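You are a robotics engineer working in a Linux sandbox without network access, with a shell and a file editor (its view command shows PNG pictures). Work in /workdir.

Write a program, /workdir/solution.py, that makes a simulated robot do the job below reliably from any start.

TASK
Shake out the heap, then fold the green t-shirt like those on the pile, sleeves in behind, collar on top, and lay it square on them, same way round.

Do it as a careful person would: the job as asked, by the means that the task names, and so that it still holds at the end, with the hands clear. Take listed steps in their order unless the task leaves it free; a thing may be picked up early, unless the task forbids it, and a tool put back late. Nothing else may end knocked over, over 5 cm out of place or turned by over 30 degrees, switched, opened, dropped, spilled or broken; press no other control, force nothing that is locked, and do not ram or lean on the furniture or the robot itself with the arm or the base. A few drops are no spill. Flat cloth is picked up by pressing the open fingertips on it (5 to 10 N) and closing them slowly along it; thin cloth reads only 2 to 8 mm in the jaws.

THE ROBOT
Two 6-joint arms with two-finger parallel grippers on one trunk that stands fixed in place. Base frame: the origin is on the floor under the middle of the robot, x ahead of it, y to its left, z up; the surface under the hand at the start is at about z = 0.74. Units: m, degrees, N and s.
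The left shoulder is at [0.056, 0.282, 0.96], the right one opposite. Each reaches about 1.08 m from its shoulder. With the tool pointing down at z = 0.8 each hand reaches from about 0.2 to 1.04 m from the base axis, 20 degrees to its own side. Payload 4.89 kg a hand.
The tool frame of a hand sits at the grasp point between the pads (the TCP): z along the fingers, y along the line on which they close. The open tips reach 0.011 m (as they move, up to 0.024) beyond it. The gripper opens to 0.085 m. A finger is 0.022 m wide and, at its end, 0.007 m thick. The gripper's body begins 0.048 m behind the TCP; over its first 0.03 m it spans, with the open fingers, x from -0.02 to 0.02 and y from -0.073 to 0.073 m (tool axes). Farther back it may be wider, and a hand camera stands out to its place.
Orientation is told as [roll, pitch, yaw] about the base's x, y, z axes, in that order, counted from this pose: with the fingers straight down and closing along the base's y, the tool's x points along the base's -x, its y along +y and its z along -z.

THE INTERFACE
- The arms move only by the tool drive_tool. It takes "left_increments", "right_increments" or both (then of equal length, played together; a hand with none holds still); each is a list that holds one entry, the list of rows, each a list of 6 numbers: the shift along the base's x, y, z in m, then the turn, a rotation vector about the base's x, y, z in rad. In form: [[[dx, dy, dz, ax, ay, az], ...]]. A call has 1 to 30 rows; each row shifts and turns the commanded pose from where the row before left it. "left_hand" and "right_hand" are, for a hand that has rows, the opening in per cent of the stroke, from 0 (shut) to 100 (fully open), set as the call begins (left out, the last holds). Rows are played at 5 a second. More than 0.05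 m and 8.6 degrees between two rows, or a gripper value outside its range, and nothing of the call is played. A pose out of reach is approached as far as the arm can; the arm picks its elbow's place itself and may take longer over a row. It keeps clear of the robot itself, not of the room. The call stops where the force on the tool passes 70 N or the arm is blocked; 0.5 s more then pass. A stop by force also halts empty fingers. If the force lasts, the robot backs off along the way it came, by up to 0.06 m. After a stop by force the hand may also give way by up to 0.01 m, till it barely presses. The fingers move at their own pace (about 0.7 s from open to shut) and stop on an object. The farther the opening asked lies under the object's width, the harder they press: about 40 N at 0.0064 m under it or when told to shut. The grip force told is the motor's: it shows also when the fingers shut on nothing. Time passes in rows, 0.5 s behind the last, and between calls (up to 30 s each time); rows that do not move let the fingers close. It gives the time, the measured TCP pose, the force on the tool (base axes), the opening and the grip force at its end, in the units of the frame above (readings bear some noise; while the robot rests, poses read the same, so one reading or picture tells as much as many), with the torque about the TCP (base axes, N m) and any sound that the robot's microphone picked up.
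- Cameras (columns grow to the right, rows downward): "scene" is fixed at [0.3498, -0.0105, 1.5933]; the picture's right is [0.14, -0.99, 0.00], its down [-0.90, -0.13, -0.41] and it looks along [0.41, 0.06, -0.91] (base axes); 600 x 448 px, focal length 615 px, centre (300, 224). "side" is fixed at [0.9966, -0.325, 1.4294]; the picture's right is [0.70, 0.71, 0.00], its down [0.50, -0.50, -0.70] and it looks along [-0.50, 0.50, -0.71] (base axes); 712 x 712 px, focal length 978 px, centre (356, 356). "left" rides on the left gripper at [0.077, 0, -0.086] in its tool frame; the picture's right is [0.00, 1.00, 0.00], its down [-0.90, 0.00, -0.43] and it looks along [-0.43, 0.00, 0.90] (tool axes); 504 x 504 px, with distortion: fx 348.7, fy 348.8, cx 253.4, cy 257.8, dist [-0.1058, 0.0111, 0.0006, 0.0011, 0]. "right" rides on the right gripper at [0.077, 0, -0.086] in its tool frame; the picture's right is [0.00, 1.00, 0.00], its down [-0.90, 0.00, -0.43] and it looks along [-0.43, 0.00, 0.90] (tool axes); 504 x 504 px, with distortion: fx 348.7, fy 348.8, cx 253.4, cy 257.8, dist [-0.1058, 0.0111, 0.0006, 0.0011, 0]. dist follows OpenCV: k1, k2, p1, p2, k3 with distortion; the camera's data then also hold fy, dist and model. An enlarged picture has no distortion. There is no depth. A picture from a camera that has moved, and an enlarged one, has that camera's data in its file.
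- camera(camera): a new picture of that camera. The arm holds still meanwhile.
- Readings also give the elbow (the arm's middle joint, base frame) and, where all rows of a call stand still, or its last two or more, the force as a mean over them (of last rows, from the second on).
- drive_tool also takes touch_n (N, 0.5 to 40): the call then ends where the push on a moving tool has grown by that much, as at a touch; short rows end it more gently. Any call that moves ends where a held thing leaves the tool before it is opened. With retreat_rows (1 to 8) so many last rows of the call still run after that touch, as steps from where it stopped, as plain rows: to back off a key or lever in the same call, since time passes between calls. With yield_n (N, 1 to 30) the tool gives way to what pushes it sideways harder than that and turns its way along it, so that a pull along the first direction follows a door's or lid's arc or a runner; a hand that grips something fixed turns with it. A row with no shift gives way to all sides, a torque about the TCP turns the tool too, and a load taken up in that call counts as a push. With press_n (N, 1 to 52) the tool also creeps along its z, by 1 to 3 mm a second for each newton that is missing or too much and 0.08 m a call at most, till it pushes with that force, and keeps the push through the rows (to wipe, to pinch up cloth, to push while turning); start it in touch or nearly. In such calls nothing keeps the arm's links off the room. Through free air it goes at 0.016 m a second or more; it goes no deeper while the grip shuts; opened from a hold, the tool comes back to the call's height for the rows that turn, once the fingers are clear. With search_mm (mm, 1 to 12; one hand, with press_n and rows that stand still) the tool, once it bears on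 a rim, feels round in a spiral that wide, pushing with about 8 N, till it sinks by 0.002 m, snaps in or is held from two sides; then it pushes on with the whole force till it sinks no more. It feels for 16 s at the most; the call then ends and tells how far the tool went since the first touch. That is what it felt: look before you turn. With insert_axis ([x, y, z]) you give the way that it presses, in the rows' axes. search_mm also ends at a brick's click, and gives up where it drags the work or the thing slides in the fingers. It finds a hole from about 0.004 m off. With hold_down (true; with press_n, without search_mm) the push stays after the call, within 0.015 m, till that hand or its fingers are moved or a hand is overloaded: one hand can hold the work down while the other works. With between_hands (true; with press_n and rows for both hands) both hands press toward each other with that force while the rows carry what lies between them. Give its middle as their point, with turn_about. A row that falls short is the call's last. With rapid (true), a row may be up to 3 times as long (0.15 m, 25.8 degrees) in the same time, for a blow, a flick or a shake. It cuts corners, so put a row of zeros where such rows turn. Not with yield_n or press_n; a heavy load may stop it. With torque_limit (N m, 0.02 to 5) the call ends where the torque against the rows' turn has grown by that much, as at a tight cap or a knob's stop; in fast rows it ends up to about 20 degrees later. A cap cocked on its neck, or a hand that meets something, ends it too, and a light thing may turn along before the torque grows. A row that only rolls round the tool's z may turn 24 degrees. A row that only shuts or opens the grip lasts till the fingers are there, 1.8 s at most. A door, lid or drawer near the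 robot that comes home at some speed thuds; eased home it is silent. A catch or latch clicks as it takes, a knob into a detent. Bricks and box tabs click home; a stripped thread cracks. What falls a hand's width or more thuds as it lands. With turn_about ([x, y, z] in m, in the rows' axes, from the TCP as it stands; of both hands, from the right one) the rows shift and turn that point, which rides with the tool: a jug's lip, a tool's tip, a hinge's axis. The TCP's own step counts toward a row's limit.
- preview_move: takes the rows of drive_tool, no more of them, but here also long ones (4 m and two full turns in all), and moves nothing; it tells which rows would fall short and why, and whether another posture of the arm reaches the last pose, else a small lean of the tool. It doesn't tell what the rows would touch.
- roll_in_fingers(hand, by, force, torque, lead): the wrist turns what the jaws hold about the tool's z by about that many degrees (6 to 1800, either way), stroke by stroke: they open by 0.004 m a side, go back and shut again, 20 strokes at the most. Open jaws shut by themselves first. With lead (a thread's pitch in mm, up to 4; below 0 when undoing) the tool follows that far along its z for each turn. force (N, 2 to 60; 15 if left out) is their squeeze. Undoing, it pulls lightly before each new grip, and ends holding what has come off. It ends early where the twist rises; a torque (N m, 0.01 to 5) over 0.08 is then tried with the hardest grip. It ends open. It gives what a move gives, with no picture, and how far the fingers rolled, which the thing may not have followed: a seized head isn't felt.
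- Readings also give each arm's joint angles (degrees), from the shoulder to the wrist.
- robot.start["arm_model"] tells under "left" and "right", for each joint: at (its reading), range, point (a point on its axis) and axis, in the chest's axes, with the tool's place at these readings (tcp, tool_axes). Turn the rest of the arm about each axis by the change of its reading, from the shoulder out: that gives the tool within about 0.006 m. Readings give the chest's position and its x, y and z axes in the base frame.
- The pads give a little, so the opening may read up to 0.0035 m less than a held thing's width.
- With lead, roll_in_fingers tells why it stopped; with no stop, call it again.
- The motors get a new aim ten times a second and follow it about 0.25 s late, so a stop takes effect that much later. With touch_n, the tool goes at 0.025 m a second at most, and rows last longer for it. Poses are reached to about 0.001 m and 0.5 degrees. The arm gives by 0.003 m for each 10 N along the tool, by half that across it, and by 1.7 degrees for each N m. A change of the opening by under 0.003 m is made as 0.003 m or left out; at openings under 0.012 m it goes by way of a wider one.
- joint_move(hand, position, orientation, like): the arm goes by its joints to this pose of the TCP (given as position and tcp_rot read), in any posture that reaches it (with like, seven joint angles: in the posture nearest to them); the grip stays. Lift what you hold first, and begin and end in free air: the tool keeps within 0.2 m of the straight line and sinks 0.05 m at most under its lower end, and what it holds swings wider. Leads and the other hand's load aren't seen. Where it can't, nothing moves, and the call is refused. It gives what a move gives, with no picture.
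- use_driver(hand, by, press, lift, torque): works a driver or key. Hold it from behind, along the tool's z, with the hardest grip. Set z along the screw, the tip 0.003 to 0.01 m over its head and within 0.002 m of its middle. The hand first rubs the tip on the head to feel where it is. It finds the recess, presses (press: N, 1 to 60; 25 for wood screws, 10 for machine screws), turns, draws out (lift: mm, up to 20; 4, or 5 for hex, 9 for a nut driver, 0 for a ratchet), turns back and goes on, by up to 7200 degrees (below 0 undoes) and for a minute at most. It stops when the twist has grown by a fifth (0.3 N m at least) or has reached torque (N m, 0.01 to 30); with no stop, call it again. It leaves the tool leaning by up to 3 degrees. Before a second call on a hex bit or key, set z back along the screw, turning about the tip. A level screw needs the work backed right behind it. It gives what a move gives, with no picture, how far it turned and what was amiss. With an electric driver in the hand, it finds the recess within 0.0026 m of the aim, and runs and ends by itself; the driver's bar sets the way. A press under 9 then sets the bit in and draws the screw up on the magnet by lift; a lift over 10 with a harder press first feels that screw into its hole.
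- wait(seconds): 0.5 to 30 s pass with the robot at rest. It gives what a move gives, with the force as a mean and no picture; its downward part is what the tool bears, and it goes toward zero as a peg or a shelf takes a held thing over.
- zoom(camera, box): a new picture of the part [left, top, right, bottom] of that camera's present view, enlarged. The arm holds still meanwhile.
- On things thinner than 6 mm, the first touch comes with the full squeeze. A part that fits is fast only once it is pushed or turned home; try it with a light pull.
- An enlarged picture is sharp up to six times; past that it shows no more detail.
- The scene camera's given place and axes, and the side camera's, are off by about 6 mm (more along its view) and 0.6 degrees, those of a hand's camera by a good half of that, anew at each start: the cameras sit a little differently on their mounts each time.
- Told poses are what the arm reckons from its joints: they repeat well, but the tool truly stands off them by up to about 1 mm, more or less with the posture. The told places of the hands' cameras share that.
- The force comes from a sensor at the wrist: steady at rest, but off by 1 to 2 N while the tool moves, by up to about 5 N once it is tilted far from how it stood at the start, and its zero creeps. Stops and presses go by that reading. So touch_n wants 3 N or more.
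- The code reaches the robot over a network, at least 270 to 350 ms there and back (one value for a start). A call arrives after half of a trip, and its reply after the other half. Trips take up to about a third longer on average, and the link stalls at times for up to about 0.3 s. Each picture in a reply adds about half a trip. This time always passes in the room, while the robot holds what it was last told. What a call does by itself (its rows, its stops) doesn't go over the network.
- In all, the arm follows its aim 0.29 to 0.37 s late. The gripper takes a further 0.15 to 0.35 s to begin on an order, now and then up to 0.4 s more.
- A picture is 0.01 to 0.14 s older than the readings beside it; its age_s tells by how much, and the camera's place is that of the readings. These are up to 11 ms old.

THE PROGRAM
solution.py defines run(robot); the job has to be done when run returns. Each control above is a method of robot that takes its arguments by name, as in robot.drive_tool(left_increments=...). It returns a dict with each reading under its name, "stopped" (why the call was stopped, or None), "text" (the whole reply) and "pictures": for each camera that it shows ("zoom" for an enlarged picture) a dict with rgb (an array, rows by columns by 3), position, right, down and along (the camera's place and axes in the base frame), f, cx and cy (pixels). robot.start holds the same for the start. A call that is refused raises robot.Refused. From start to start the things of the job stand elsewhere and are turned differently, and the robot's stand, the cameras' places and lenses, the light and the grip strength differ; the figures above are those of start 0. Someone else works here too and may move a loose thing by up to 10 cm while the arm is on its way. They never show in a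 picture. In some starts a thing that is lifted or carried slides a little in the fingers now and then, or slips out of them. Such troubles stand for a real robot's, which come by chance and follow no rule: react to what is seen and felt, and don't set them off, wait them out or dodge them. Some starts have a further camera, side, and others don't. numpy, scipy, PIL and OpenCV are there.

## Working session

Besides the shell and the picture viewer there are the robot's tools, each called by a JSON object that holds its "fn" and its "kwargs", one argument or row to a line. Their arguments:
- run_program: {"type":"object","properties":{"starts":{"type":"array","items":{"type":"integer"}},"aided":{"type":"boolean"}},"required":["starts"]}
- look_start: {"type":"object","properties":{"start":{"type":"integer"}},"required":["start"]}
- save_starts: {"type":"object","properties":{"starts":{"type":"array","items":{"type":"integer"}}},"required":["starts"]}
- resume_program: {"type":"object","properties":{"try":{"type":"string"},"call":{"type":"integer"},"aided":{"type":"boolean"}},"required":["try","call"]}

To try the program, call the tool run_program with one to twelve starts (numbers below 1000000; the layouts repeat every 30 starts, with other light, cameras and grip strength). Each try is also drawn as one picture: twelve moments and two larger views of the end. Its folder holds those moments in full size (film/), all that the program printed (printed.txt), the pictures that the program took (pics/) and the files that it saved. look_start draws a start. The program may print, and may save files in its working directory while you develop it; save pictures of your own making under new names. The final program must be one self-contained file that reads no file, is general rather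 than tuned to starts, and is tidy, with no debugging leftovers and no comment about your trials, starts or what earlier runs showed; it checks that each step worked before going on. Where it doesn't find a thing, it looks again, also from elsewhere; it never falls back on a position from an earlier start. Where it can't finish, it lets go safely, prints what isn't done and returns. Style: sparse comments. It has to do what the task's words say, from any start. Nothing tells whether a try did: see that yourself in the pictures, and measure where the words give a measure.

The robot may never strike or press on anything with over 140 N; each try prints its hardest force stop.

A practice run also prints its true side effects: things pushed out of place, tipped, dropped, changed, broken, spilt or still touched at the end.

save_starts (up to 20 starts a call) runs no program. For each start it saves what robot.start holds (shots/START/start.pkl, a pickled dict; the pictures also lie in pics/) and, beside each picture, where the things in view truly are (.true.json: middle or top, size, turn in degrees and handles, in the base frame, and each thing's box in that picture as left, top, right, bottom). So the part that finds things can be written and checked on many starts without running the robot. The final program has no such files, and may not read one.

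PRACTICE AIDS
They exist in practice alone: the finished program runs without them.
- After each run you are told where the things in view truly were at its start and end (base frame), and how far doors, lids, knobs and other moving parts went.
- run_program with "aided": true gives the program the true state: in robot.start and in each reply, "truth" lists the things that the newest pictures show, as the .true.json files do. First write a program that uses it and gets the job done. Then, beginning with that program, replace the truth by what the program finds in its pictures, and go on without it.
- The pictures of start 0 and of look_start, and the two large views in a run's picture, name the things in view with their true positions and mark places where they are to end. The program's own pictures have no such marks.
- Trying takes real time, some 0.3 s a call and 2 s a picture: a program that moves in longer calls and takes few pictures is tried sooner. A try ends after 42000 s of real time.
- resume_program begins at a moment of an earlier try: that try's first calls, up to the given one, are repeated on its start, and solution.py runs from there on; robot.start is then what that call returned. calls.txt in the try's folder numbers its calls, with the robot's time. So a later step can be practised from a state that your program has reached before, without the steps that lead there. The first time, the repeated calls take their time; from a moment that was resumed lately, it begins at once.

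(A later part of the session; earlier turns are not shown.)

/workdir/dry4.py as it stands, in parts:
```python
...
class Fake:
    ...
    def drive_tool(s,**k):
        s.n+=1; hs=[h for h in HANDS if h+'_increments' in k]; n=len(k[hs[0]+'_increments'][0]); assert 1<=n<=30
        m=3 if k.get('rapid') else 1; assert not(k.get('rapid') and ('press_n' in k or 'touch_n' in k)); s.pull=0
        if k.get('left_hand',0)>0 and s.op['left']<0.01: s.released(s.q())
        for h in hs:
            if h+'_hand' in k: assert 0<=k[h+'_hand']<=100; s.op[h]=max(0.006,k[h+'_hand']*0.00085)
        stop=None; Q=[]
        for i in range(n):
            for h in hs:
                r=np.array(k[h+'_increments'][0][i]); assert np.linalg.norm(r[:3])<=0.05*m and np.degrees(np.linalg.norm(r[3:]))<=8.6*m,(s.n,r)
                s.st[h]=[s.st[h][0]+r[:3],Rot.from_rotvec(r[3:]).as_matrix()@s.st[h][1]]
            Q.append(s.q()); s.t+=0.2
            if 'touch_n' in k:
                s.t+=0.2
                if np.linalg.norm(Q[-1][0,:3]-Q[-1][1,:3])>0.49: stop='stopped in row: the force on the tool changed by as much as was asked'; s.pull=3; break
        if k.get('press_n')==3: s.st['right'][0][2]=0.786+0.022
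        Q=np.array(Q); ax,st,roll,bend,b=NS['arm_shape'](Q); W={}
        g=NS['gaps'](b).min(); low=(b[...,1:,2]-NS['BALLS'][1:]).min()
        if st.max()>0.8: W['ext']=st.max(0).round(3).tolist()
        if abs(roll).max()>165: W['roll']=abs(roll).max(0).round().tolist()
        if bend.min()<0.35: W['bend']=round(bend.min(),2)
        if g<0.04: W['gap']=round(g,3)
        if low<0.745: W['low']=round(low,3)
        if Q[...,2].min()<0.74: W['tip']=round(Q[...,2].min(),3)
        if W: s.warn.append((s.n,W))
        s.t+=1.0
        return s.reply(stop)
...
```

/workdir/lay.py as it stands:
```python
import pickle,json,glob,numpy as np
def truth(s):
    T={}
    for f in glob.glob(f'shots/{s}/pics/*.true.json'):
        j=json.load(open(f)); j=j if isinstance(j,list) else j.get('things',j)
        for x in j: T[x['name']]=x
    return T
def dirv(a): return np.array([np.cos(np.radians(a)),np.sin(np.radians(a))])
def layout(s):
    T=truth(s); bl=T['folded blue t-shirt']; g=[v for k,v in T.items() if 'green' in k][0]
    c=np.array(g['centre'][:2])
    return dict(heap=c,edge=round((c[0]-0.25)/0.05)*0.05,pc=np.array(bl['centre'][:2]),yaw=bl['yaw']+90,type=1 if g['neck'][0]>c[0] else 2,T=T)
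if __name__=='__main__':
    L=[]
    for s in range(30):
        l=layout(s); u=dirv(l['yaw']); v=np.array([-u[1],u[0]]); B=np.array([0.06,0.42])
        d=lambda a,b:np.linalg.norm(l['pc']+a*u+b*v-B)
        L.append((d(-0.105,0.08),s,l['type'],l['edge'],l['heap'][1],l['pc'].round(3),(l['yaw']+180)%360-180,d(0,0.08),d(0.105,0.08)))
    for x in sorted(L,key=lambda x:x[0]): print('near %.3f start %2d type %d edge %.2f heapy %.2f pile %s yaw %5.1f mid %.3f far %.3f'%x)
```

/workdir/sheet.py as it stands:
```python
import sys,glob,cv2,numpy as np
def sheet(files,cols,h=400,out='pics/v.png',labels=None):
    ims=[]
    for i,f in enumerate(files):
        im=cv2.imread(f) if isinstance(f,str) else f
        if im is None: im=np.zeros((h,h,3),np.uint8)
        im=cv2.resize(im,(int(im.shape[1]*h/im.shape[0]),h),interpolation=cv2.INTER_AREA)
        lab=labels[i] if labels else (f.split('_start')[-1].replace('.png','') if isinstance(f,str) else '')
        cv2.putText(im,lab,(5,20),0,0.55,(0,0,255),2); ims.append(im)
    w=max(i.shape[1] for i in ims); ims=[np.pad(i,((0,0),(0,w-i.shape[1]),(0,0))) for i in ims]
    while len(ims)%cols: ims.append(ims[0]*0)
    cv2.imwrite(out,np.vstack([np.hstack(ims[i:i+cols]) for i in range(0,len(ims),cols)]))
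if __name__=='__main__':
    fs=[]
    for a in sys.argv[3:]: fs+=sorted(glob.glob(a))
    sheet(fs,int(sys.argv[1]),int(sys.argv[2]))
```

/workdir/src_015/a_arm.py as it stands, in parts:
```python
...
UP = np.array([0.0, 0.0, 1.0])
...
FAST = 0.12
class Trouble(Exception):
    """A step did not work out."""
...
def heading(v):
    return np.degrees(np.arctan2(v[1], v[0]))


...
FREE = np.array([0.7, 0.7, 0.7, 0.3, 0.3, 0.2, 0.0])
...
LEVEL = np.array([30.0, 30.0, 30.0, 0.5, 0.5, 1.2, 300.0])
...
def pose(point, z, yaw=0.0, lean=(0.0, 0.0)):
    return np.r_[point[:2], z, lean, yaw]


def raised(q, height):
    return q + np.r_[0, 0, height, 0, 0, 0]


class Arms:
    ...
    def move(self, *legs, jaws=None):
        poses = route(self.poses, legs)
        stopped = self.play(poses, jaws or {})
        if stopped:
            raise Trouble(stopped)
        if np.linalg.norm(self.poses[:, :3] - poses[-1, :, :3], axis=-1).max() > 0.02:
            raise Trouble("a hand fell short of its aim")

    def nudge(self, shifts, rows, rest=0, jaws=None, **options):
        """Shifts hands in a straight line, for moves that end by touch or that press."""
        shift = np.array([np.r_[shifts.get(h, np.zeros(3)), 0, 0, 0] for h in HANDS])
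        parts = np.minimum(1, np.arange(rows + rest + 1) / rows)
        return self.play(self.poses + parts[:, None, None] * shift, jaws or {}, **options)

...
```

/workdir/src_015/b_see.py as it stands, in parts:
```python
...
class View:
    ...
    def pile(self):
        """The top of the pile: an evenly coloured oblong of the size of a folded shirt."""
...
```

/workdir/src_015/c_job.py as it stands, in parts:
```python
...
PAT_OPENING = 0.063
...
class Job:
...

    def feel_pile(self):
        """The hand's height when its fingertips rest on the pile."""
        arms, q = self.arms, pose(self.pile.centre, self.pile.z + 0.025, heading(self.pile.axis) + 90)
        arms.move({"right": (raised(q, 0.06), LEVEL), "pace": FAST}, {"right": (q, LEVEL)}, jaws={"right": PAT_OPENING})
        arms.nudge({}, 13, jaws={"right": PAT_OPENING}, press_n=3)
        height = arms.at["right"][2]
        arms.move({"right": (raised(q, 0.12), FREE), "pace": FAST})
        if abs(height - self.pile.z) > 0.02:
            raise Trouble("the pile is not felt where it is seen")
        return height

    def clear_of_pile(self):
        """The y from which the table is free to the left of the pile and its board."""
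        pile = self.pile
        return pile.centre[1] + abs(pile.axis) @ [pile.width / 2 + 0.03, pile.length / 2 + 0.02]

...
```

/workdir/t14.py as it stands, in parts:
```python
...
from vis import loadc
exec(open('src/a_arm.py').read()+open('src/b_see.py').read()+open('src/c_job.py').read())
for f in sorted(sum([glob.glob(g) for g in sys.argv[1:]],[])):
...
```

```bash
cd /workdir && export OMP_NUM_THREADS=1 && python3 meas.py '015_*' square_up_right 5; grep -hE "PRINT|FLAW|^pile|Traceback" runs/015_*/log.txt | cut -c1-220
```

```text
 31 far -10 near -4 left -7 right +3 | L 215 W 185 | widths 184 179 163 155 | top 0.841 open 0.25 neck [ 92 -19] corners [(-116, -83), (82, -99), (91, 85), (-102, 74)]
 31 far -11 near -5 left -9 right -6 | L 213 W 174 | widths 171 170 160 156 | top 0.841 open 0.24 neck [ 88 -17] corners [(-115, -83), (87, -83), (90, 85), (-103, 75)]
 33 far -1 near -9 left +7 right +10 | L 219 W 206 | widths 200 201 182 168 | top 0.828 open 0.27 neck [100  -7] corners [(-98, 84), (-101, -80), (96, -100), (93, 91)]
 33 far -2 near -9 left +2 right +2 | L 218 W 193 | widths 188 186 177 168 | top 0.831 open 0.26 neck [98 -5] corners [(-98, 85), (-101, -80), (95, -95), (93, 91)]
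 35 far -10 near -0 left -1 right +10 | L 219 W 198 | widths 197 188 174 165 | top 0.830 open 0.26 neck [91  3] corners [(-112, 70), (-100, -81), (90, -94), (73, 104)]
 35 far -9 near -0 left -1 right +5 | L 220 W 193 | widths 192 184 172 165 | top 0.832 open 0.26 neck [90  4] corners [(-112, 70), (-100, -81), (85, -95), (73, 104)]
 38 far -6 near -8 left +8 right -4 | L 215 W 193 | widths 182 179 164 163 | top 0.838 open 0.25 neck [95 17] corners [(-106, 68), (-92, -88), (100, -66), (76, 109)]
 38 far -7 near -8 left +6 right -3 | L 214 W 192 | widths 181 174 162 164 | top 0.839 open 0.25 neck [92 15] corners [(-106, 68), (-92, -88), (99, -65), (75, 105)]
 40 far -6 near -12 left -10 right -1 | L 211 W 178 | widths 178 173 165 161 | top 0.832 open 0.25 neck [97 -5] corners [(-102, 78), (-103, -84), (99, -93), (93, 82)]
 40 far -7 near -12 left -11 right -6 | L 210 W 172 | widths 169 168 162 162 | top 0.833 open 0.24 neck [96 -5] corners [(-103, 78), (-102, -84), (97, -90), (93, 81)]
 42 far -7 near +3 left +6 right +4 | L 225 W 199 | widths 188 193 170 163 | top 0.832 open 0.26 neck [97  8] corners [(-110, 85), (-107, -75), (96, -79), (88, 97)]
 42 far -7 near +3 left +6 right +4 | L 225 W 199 | widths 188 193 171 163 | top 0.832 open 0.26 neck [97  8] corners [(-110, 85), (-107, -75), (96, -79), (88, 97)]
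 44 far -12 near -7 left -6 right -6 | L 210 W 177 | widths 176 173 162 152 | top 0.835 open 0.24 neck [91 -1] corners [(-102, -74), (90, -88), (91, 86), (-99, 78)]
 49 far -12 near -1 left +1 right -10 | L 216 W 180 | widths 179 174 167 155 | top 0.834 open 0.25 neck [91  0] corners [(-99, 80), (-109, -78), (93, -82), (78, 95)]
 50 far -4 near -11 left -7 right +4 | L 214 W 186 | widths 186 179 171 159 | top 0.832 open 0.26 neck [96  7] corners [(-101, -85), (99, -83), (99, 86), (-101, 79)]
 50 far -4 near -11 left -8 right -5 | L 214 W 176 | widths 171 173 168 159 | top 0.832 open 0.25 neck [93  7] corners [(-100, -85), (89, -86), (96, 92), (-101, 79)]
 52 far -8 near -0 left +2 right -2 | L 221 W 189 | widths 188 181 170 162 | top 0.832 open 0.25 neck [89  1] corners [(-107, -81), (88, -84), (85, 95), (-111, 83)]
 53 far -3 near -10 left -2 right -3 | L 216 W 184 | widths 182 180 166 159 | top 0.829 open 0.25 neck [94  6] corners [(-106, 79), (-99, -83), (79, -98), (101, 81)]
 53 far -4 near -10 left -3 right -7 | L 215 W 179 | widths 179 174 165 159 | top 0.829 open 0.25 neck [93  6] corners [(-106, 79), (-99, -83), (102, -70), (101, 81)]
 54 far -19 near -0 left +0 right -1 | L 210 W 188 | widths 188 181 170 158 | top 0.831 open 0.26 neck [95 -1] corners [(-103, -78), (82, -94), (75, 100), (-101, 73)]
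FLAW None size [ 1. -4.] edges [-5. -4.  6.  0.]
PRINT undone: None
pile [ 0.76206199 -0.20944882] -6.674025075623793 0.7730197288666558 0.17383371220467514 0.20827266332780636 edge 0.6100000000000004 top 0.7920001675392321 shift [-0.00489688 -0.00034276  0.        ]
FLAW None size [-2. 10.] edges [ 2.  2. -4.  7.]
PRINT undone: None
pile [ 0.81149042 -0.23454154] 2.752144626885618 0.7846792366840474 0.1729878714709157 0.20727885518401568 edge 0.6020000000000004 top 0.7925000335079077 shift [0.00049174 0.00108742 0.        ]
FLAW None size [-4.  8.] edges [-5.  5.  1.  2.]
PRINT undone: None
pile [ 0.35917818 -0.36762273] 10.47461247429952 0.7839622560905259 0.17316724840983289 0.2077508227131104 edge 0.2140000000000001 top 0.8007000670157643 shift [-0.00261299  0.00542998  0.        ]
FLAW None size [-6.  2.] edges [-2.  8. -5. -7.]
PRINT undone: None
pile [ 0.70826353 -0.39096675] 15.827765470491432 0.7818605315904985 0.17275770089232761 0.20720320776774312 edge 0.5600000000000004 top 0.7919999999999999 shift [-0.00306055  0.00010002  0.        ]
FLAW None size [-8. -6.] edges [-3. -6. -5.  0.]
PRINT undone: None
pile [ 0.71191865 -0.33510107] 2.1460432716037574 0.7797772549581683 0.17203192758885272 0.207213841124975 edge 0.5120000000000003 top 0.793200335078005 shift [-0.00226973 -0.00098149  0.        ]
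FLAW None size [ 3. 12.] edges [2. 7. 1. 5.]
PRINT undone: None
pile [ 0.67595292 -0.33273775] 0.9394983638597294 0.7892793454980087 0.17300000000000015 0.20749620838395927 edge 0.4580000000000003 top 0.8085001340315286 shift [ 0.00441801 -0.00109904  0.        ]
FLAW None size [-9. -4.] edges [-6. -2. -3. -3.]
PRINT undone: None
pile [ 0.61668808 -0.32988276] -13.067346648674627 0.7859019592341258 0.1732105837710398 0.20812169479460518 edge 0.4620000000000003 top 0.7974001675392322 shift [0. 0. 0.]
FLAW None size [-5. -2.] edges [-5. -1. -0. -0.]
PRINT undone: None
pile [ 0.36508227 -0.36696513] 3.7376955792529207 0.7861474190362036 0.1719448254590694 0.2072233545017481 edge 0.2080000000000001 top 0.8018001340315286 shift [ 0.003537  -0.0028367  0.       ]
FLAW None size [-2. -3.] edges [ 4. -2. -6. -0.]
PRINT undone: None
pile [ 0.72534974 -0.28274197] -7.476837612309079 0.7791485419195954 0.17258779313289818 0.2076988541262319 edge 0.5540000000000004 top 0.7928001340315286 shift [0.00011076 0.00032904 0.        ]
FLAW None size [3. 5.] edges [-0.  3.  3.  1.]
PRINT undone: None
pile [ 0.66119285 -0.2608958 ] -4.0178310009357645 0.7893143719209577 0.1722521687770681 0.20732554102894385 edge 0.5080000000000003 top 0.7983001675392322 shift [0. 0. 0.]
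FLAW None size [-2. -1.] edges [-1. -2. -1.  1.]
PRINT undone: None
pile [ 0.71276818 -0.38376675] 2.626474766143733 0.782797316009052 0.1718795789091573 0.20709379984876825 edge 0.5160000000000003 top 0.7946000670157644 shift [-0.00381059 -0.00291432  0.        ]
FLAW None size [-6.  6.] edges [-4.  5. -2.  1.]
PRINT undone: None
pile [ 0.35726209 -0.32770171] -4.76179915981005 0.7822586740364773 0.17250660448737143 0.20741684915222836 edge 0.2020000000000001 top 0.7984000670157644 shift [0.00546013 0.00147067 0.        ]
```

View /workdir/pics/v.png

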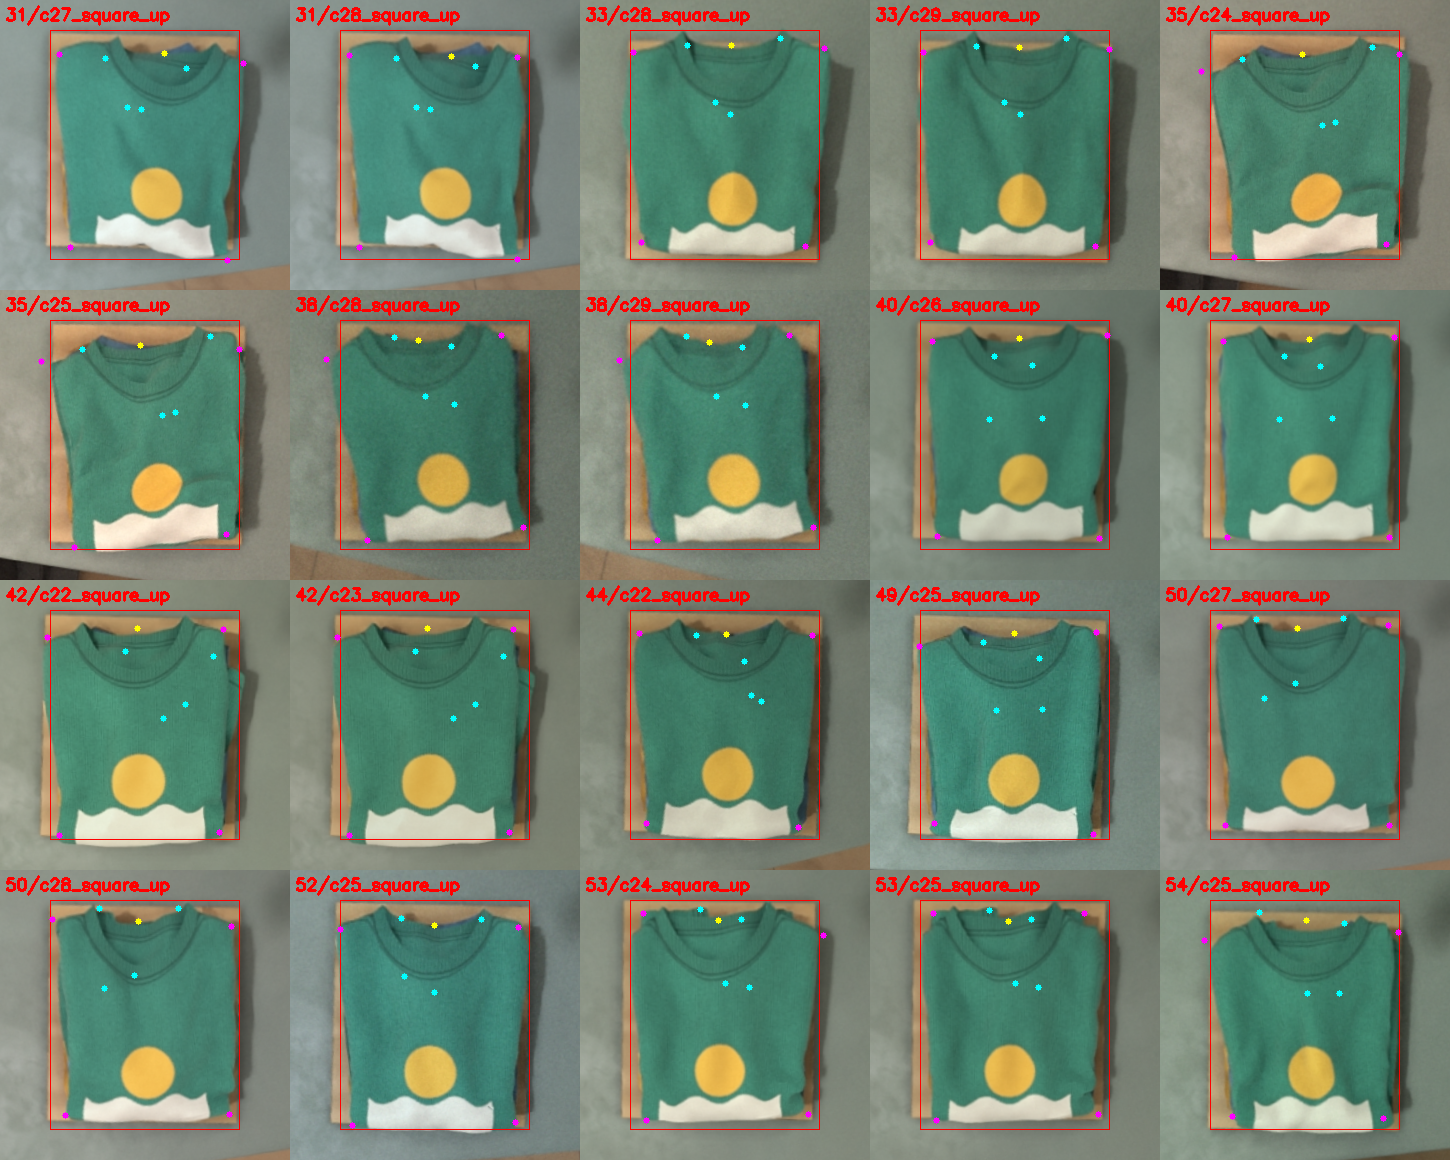

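```bash
cd /workdir && for s in 42 49 35 44 52 54 31 33 53; do echo == $s; grep -E "feel_pile|stack.carry|pat " runs/015_start$s/log.txt | cut -c1-260; done
```

```text
== 42
59 stack.feel_pile n=3 t=131.6 r=3188 | [0.5, 0.42, 1.05, 0, 0, 0] F[-0.2, -0.1, -0.7] op84.8 | [0.676, -0.333, 0.815, 0, 0, 91] F[-0.5, 0.1, 0.7] op63.2 
60 stack.feel_pile n=13 t=135.3 r=3197 | [0.5, 0.42, 1.05, 0, 0, 0] F[0.0, 0.1, -0.7] op84.8 | [0.676, -0.333, 0.809, 0, 0, 91] F[-1.0, 0.1, 1.0] op63.2 
61 stack.feel_pile n=2 t=136.7 r=3200 | [0.5, 0.42, 1.05, 0, 0, 0] F[0.2, -0.5, -0.9] op84.8 | [0.676, -0.332, 0.934, 0, 0, 91] F[-1.3, 0.0, 0.5] op63.2 
68 stack.carry n=17 t=154.3 r=4224 | [0.808, -0.279, 1.041, 34, -26, -88] F[0.6, -0.8, 0.3] op7.7 | [0.809, -0.382, 1.041, 25, 19, 91] F[-1.4, 1.4, -0.1] op7.2 
69 stack.carry n=11 t=157.6 r=4490 | [0.595, -0.282, 0.84, 32, -22, -89] F[1.5, -0.8, 0.4] op7.7 | [0.596, -0.386, 0.84, 30, 20, 91] F[-0.8, 1.1, -0.1] op7.2 
73 square_up.pat n=7 t=166.2 r=4715 | [0.711, -0.189, 0.935, 1, -12, -88] F[0.2, -0.3, -0.6] op63.7 | [0.716, -0.475, 0.934, 0, 8, 91] F[-0.5, -0.2, 0.0] op62.7 
74 square_up.pat n=8 t=168.8 r=4798 | [0.713, -0.249, 0.815, 0, -13, -89] F[-0.4, -0.2, -0.1] op63.7 | [0.716, -0.416, 0.814, 0, 8, 91] F[-0.8, -0.2, 0.2] op63.2 
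75 square_up.pat n=5 t=171.0 r=4893 | [0.712, -0.189, 0.944, 0, -13, -89] F[-0.1, 0.0, 0.0] op63.7 | [0.716, -0.475, 0.944, 0, 8, 91] F[-1.0, 0.0, 0.5] op63.2 
== 49
65 stack.feel_pile n=3 t=131.5 r=3002 | [0.5, 0.421, 1.05, 0, 0, 0] F[-0.1, 0.0, 0.3] op85.1 | [0.365, -0.367, 0.812, 0, 0, 93] F[0.8, 0.1, -0.1] op63.3 
66 stack.feel_pile n=13 t=135.0 r=3011 | [0.5, 0.421, 1.05, 0, 0, 0] F[-0.2, -0.1, 0.4] op85.1 | [0.365, -0.367, 0.802, 0, 0, 93] F[0.6, -0.3, 0.6] op63.3 
67 stack.feel_pile n=2 t=136.4 r=3016 | [0.5, 0.42, 1.05, 0, 0, 0] F[0.2, -0.1, 0.8] op85.1 | [0.365, -0.367, 0.931, 0, 0, 94] F[0.7, 0.5, -0.3] op63.3 
74 stack.carry n=18 t=152.4 r=3663 | [0.5, -0.308, 1.035, 11, -20, -87] F[0.3, 0.6, -0.3] op6.3 | [0.507, -0.408, 1.034, 8, 21, 93] F[0.1, -0.7, 0.2] op6.6 
75 stack.carry n=10 t=155.4 r=4030 | [0.288, -0.322, 0.833, -17, -32, -89] F[0.1, -0.1, 0.1] op6.3 | [0.294, -0.421, 0.833, -10, 11, 93] F[1.6, 0.2, 1.1] op6.3 
== 35
63 stack.feel_pile n=3 t=136.7 r=3239 | [0.5, 0.421, 1.05, 0, 0, 0] F[0.4, -0.4, 0.3] op84.7 | [0.359, -0.368, 0.809, 0, 0, 101] F[0.8, -0.1, 0.5] op63.2 
64 stack.feel_pile n=13 t=140.3 r=3249 | [0.5, 0.421, 1.05, 0, 0, 0] F[0.2, -0.1, 0.4] op84.7 | [0.358, -0.368, 0.801, 0, 0, 101] F[0.3, 0.3, 0.2] op63.2 
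65 stack.feel_pile n=2 t=141.7 r=3254 | [0.5, 0.421, 1.05, 0, 0, 0] F[0.3, 0.1, 0.1] op84.7 | [0.359, -0.367, 0.928, 0, 0, 101] F[0.3, 0.4, 0.9] op63.2 
72 stack.carry n=18 t=160.6 r=4445 | [0.486, -0.29, 1.033, 13, -17, -79] F[-0.5, -1.2, -0.9] op6.4 | [0.505, -0.394, 1.034, 6, 21, 101] F[0.9, 0.6, 0.8] op6.7 
73 stack.carry n=10 t=163.6 r=4746 | [0.276, -0.329, 0.832, -22, -33, -79] F[-1.0, 0.4, -0.5] op6.4 | [0.296, -0.433, 0.832, -14, 6, 101] F[-0.1, -0.7, 0.8] op6.4 
77 square_up.pat n=7 t=172.5 r=4941 | [0.37, -0.221, 0.928, 3, -20, -81] F[-1.0, -0.9, -0.6] op63.2 | [0.422, -0.501, 0.926, -1, 8, 100] F[-0.9, -0.1, 1.0] op63.2 
78 square_up.pat n=8 t=176.1 r=5029 | [0.383, -0.279, 0.809, 3, -21, -82] F[-0.9, -0.8, -0.4] op63.2 | [0.412, -0.442, 0.807, -2, 8, 101] F[-0.9, -1.1, 0.5] op63.2 
79 square_up.pat n=5 t=178.1 r=5107 | [0.37, -0.221, 0.938, 3, -20, -82] F[-0.6, -1.6, -0.7] op63.2 | [0.423, -0.501, 0.936, -1, 8, 101] F[0.3, -0.1, 1.2] op63.2 
== 44
59 stack.feel_pile n=3 t=125.6 r=3015 | [0.5, 0.419, 1.049, 0, 0, 0] F[-0.2, 0.6, 0.4] op85.3 | [0.616, -0.329, 0.812, 0, 0, 77] F[0.0, -0.3, -0.3] op63.2 
60 stack.feel_pile n=13 t=129.2 r=3025 | [0.5, 0.42, 1.049, 0, 0, 0] F[-0.3, 0.1, 0.3] op85.3 | [0.616, -0.33, 0.797, 0, 0, 77] F[0.0, -0.3, 0.3] op63.2 
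61 stack.feel_pile n=2 t=130.7 r=3029 | [0.5, 0.419, 1.049, 0, 0, 0] F[-0.3, -0.2, 0.0] op85.3 | [0.616, -0.33, 0.93, 0, 0, 77] F[0.0, -0.5, -0.3] op63.2 
68 stack.carry n=17 t=148.3 r=3919 | [0.757, -0.313, 1.03, 24, -30, -103] F[1.7, 0.4, 1.3] op6.8 | [0.736, -0.407, 1.03, 28, 14, 76] F[-0.7, 0.7, -0.8] op6.5 
69 stack.carry n=11 t=151.5 r=4261 | [0.549, -0.264, 0.829, 24, -28, -103] F[1.9, 0.4, 1.3] op6.8 | [0.527, -0.358, 0.829, 34, 15, 76] F[-0.1, 0.4, -0.6] op6.5 
== 52
72 stack.feel_pile n=3 t=165.3 r=5164 | [0.499, 0.42, 1.051, 0, 0, 0] F[-0.2, 0.5, 0.3] op84.8 | [0.661, -0.26, 0.814, 0, 0, 86] F[-0.7, 0.0, -0.3] op63.2 
73 stack.feel_pile n=13 t=168.9 r=5173 | [0.5, 0.42, 1.05, 0, 0, 0] F[-0.3, 0.5, 0.2] op84.8 | [0.661, -0.261, 0.798, 0, 0, 86] F[-0.2, 0.1, 0.2] op63.2 
74 stack.feel_pile n=2 t=170.2 r=5177 | [0.5, 0.42, 1.05, 0, 0, 0] F[0.3, 0.0, 0.1] op84.8 | [0.661, -0.261, 0.934, 0, 0, 86] F[-0.1, 0.0, -0.5] op63.2 
81 stack.carry n=16 t=187.4 r=5737 | [0.797, -0.219, 1.031, 23, -22, -94] F[-0.1, 0.6, -0.3] op6.8 | [0.79, -0.322, 1.031, 26, 19, 86] F[0.9, -1.4, -1.6] op7.2 
82 stack.carry n=11 t=190.8 r=5848 | [0.585, -0.203, 0.829, 28, -23, -94] F[0.6, 1.1, 0.5] op6.8 | [0.577, -0.307, 0.829, 31, 18, 86] F[1.4, -1.3, -1.6] op7.2 
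== 54
65 stack.feel_pile n=3 t=130.1 r=3209 | [0.501, 0.421, 1.05, 0, 0, 0] F[-0.2, 0.2, 0.1] op85.1 | [0.356, -0.327, 0.808, 0, 0, 85] F[-0.3, 0.7, 0.1] op63.3 
66 stack.feel_pile n=13 t=133.6 r=3220 | [0.501, 0.421, 1.05, 0, 0, 0] F[0.0, 0.1, 0.4] op85.1 | [0.357, -0.327, 0.798, 0, 0, 85] F[-1.1, 0.7, 0.8] op63.3 
67 stack.feel_pile n=2 t=135.0 r=3225 | [0.501, 0.42, 1.05, 0, 0, 0] F[-0.1, -0.2, 0.4] op85.1 | [0.357, -0.328, 0.926, 0, 0, 85] F[-0.9, -0.2, 0.2] op63.3 
74 stack.carry n=18 t=149.8 r=3971 | [0.5, -0.289, 1.03, 8, -21, -95] F[0.2, -0.7, -0.8] op6.4 | [0.491, -0.389, 1.03, 11, 19, 85] F[-1.4, 1.7, -1.0] op6.7 
75 stack.carry n=10 t=152.8 r=4296 | [0.287, -0.271, 0.829, -5, -24, -97] F[0.6, -0.5, -0.7] op6.4 | [0.279, -0.372, 0.83, -4, 16, 85] F[-0.8, 1.3, -0.8] op6.7 
== 31
76 stack.feel_pile n=3 t=167.3 r=5003 | [0.499, 0.419, 1.049, 0, 0, 0] F[0.1, 0.1, -0.4] op85.3 | [0.762, -0.209, 0.799, 0, 0, 83] F[0.4, 1.2, 1.2] op62.8 
77 stack.feel_pile n=13 t=170.8 r=5017 | [0.499, 0.419, 1.049, 0, 0, 0] F[0.0, 0.2, -0.4] op85.3 | [0.762, -0.209, 0.792, 0, 0, 83] F[-0.2, 1.0, 0.6] op62.8 
78 stack.feel_pile n=2 t=172.1 r=5023 | [0.499, 0.419, 1.049, 0, 0, 0] F[-0.2, -0.1, -0.9] op85.3 | [0.762, -0.21, 0.918, 0, 0, 83] F[-0.6, -0.5, 0.0] op62.8 
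88 stack.carry n=16 t=196.0 r=5861 | [0.901, -0.174, 1.025, 33, -28, -96] F[-1.0, 1.0, -2.2] op6.7 | [0.889, -0.277, 1.024, 27, 16, 84] F[0.4, 3.4, 0.7] op4.5 
89 stack.carry n=11 t=199.2 r=6007 | [0.688, -0.148, 0.823, 29, -25, -96] F[-0.8, 0.5, -1.5] op6.7 | [0.675, -0.251, 0.823, 32, 16, 84] F[1.8, 2.7, 0.9] op4.5 
93 square_up.pat n=7 t=207.9 r=6214 | [0.814, -0.072, 0.918, -1, -14, -96] F[-0.2, 0.3, -1.3] op63.5 | [0.782, -0.357, 0.917, 1, 8, 83] F[-0.5, 0.4, 0.2] op63.3 
94 square_up.pat n=8 t=210.4 r=6264 | [0.807, -0.129, 0.8, -1, -15, -95] F[-0.5, 0.4, -0.4] op63.5 | [0.787, -0.296, 0.798, 1, 8, 84] F[0.0, 0.8, 0.6] op63.3 
95 square_up.pat n=5 t=213.2 r=6330 | [0.815, -0.072, 0.929, -1, -15, -96] F[-0.5, 0.0, -1.2] op63.5 | [0.782, -0.355, 0.928, 1, 8, 83] F[-0.2, 1.2, 0.7] op63.3 
== 33
78 stack.feel_pile n=3 t=170.6 r=4741 | [0.501, 0.42, 1.051, 0, 0, 0] F[-0.2, 0.0, 0.5] op85.1 | [0.811, -0.234, 0.81, 0, 0, 93] F[0.3, 0.0, 0.0] op63.4 
79 stack.feel_pile n=13 t=174.3 r=4758 | [0.501, 0.42, 1.051, 0, 0, 0] F[0.0, 0.2, 0.8] op85.1 | [0.812, -0.234, 0.793, 0, 0, 92] F[0.7, 0.1, 0.2] op63.4 
80 stack.feel_pile n=2 t=175.7 r=4765 | [0.501, 0.42, 1.05, 0, 0, 0] F[0.0, 0.3, 0.5] op85.1 | [0.811, -0.234, 0.93, 0, 0, 93] F[0.1, 0.0, -0.4] op63.4 
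87 stack.carry n=16 t=191.3 r=5371 | [0.941, -0.172, 1.024, 51, -25, -87] F[0.6, 3.8, -0.7] op5.6 | [0.947, -0.285, 1.023, 39, 19, 93] F[-0.5, -0.3, -1.7] op7.6 
88 stack.carry n=10 t=194.7 r=5579 | [0.729, -0.182, 0.824, 33, -18, -87] F[0.3, 2.5, -0.7] op5.6 | [0.734, -0.295, 0.824, 29, 19, 93] F[0.5, -1.0, -1.1] op7.6 
92 square_up.pat n=7 t=203.6 r=5711 | [0.841, -0.09, 0.921, 3, -25, -83] F[0.1, 1.1, -1.4] op62.7 | [0.855, -0.376, 0.918, 0, 8, 93] F[0.4, -0.3, -0.2] op63.4 
93 square_up.pat n=8 t=206.2 r=5750 | [0.845, -0.15, 0.801, 3, -25, -84] F[-0.1, 0.2, -1.2] op62.7 | [0.852, -0.316, 0.798, 0, 8, 93] F[0.5, -0.6, 0.1] op63.4 
94 square_up.pat n=5 t=208.3 r=5797 | [0.842, -0.091, 0.931, 3, -26, -83] F[0.0, 0.5, -0.7] op62.7 | [0.856, -0.375, 0.928, 0, 8, 93] F[-0.1, -0.3, -0.8] op63.4 
== 53
63 stack.feel_pile n=3 t=126.4 r=3035 | [0.5, 0.42, 1.049, 0, 0, 0] F[0.3, -0.5, 0.1] op85.2 | [0.712, -0.384, 0.809, 0, 0, 92] F[0.2, -0.6, 0.2] op63.1 
64 stack.feel_pile n=13 t=129.9 r=3047 | [0.5, 0.42, 1.049, 0, 0, 0] F[0.0, -0.5, 0.0] op85.2 | [0.713, -0.384, 0.795, 0, 0, 93] F[0.3, -0.1, 0.5] op63.1 
65 stack.feel_pile n=2 t=131.2 r=3052 | [0.5, 0.42, 1.049, 0, 0, 0] F[0.0, 0.0, 0.5] op85.2 | [0.713, -0.384, 0.928, 0, 0, 93] F[-0.1, -0.5, -0.8] op63.1 
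72 stack.carry n=17 t=146.4 r=3673 | [0.843, -0.327, 1.026, 52, -46, -87] F[-1.1, -2.1, 2.5] op6.7 | [0.848, -0.429, 1.027, 47, 19, 93] F[-4.1, -1.1, 0.3] op6.7 
73 stack.carry n=10 t=149.8 r=4131 | [0.629, -0.337, 0.826, 32, -23, -87] F[0.4, -1.6, 1.8] op6.7 | [0.635, -0.438, 0.826, 29, 19, 93] F[-1.2, -0.8, 0.5] op6.7 
77 square_up.pat n=7 t=158.9 r=4376 | [0.743, -0.241, 0.924, 3, -30, -84] F[-1.5, -1.2, 1.0] op63.6 | [0.757, -0.525, 0.921, 0, 8, 93] F[0.1, -0.3, 0.0] op63.1 
78 square_up.pat n=8 t=162.3 r=4523 | [0.747, -0.298, 0.805, 3, -30, -84] F[-1.1, -1.1, 1.0] op63.6 | [0.754, -0.464, 0.8, 0, 8, 93] F[0.6, -0.5, 0.1] op63.1 
79 square_up.pat n=5 t=164.3 r=4603 | [0.744, -0.24, 0.934, 3, -30, -84] F[-1.1, -1.7, 0.4] op63.6 | [0.757, -0.524, 0.93, 0, 8, 93] F[-0.2, -0.6, -0.8] op63.1 
```

```bash
cd /workdir && for d in runs/015_*; do echo $d $(head -1 $d/log.txt); done; python3 - <<'EOF'
s=open('src/c_job.py').read()
old=s[s.index("    def feel_pile(self):"):s.index("    def clear_of_pile(self):")]
new='''    def feel_pile(self):
        """The hand's height when its fingertips rest on the pile."""
        arms, q = self.arms, pose(self.pile.centre, self.pile.z + 0.03, heading(self.pile.axis) + 90)
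        arms.move({"right": (raised(q, 0.06), LEVEL), "pace": FAST}, {"right": (q, LEVEL)}, jaws={"right": PAT_OPENING})
        touched = arms.nudge({"right": -0.05 * UP}, 22, touch_n=4)
        height = arms.at["right"][2]
        arms.move({"right": (raised(q, 0.12), FREE), "pace": FAST})
        if not touched or height > self.pile.z + 0.025:
            raise Trouble("the pile is not felt where it is seen")
        return height

'''
s=s.replace(old,new)
open('src/c_job.py','w').write(s)
s=open('dry4.py').read()
s=s.replace("""                if np.linalg.norm(Q[-1][0,:3]""","""                if k['touch_n']==4 and Q[-1][1,2]<0.786: stop='touch'; break
                if k['touch_n']!=4 and np.linalg.norm(Q[-1][0,:3]""")
open('dry4.py','w').write(s)
EOF
grep -n "SHOULDER_IN\|HEM_IN" src_013/*.py src_014/*.py | grep "=" | cut -c1-200; python3 sheet.py 4 400 'runs/015_*/c*_low_right.png'
```

```text
runs/015_start31 20 None
runs/015_start33 27 None
runs/015_start35 23 None
runs/015_start38 8 None
runs/015_start40 24 None
runs/015_start42 19 None
runs/015_start44 12 None
runs/015_start49 28 None
runs/015_start50 29 None
runs/015_start52 7 None
runs/015_start53 28 None
runs/015_start54 28 None
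src_013/c_job.py:13:SHOULDER_IN = 0.009
src_013/c_job.py:14:HEM_IN = 0.0
src_013/c_job.py:306:        wished = self.pile.width / 2 - np.interp(levels, [0, length], [SHOULDER_IN, HEM_IN])
src_013/c_job.py:323:        shoulder, waist = collar + (half - SHOULDER_IN) * outward, waist + (half - HEM_IN) * outward
src_013/v_var.py:2:DEFAULTS=dict(FAULTS={},SHOULDER_IN=SHOULDER_IN,HEM_IN=HEM_IN,FOLD_INSET=FOLD_INSET,FOLD_OPENING=FOLD_OPENING,FOLD_SHIFT=FOLD_SHIFT,DRAG=DRAG)
src_013/v_var.py:3:VAR={2:{},4:dict(SHOULDER_IN=0.013,HEM_IN=-0.002),3:dict(SHOULDER_IN=0.009,HEM_IN=0.004),7:{},9:dict(SHOULDER_IN=0.013,HEM_IN=-0.002),15:dict(SHOULDER_IN=0.009,HEM_IN=0.004),
src_013/v_var.py:4:     16:{},20:dict(SHOULDER_IN=0.013,HEM_IN=0.002),6:{},19:dict(DRAG=0.04),26:dict(DRAG=0.04,SHOULDER_IN=0.013,HEM_IN=0.002),28:dict(DRAG=0.025,SHOULDER_IN=0.013,HEM_IN=0.002)}
src_014/c_job.py:13:SHOULDER_IN = 0.007
src_014/c_job.py:14:HEM_IN = 0.005
src_014/c_job.py:308:        wished = self.pile.width / 2 - np.interp(levels, [0, length], [SHOULDER_IN, HEM_IN])
src_014/c_job.py:323:        shoulder, waist = collar + (half - SHOULDER_IN) * outward, waist + (half - HEM_IN) * outward
src_014/v_var.py:5:DEFAULTS=dict(FAULTS={},PUSH=_A,SHOULDER_IN=SHOULDER_IN,HEM_IN=HEM_IN,FOLD_INSET=FOLD_INSET,FOLD_OPENING=FOLD_OPENING,FOLD_SHIFT=FOLD_SHIFT,DRAG=DRAG)
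```

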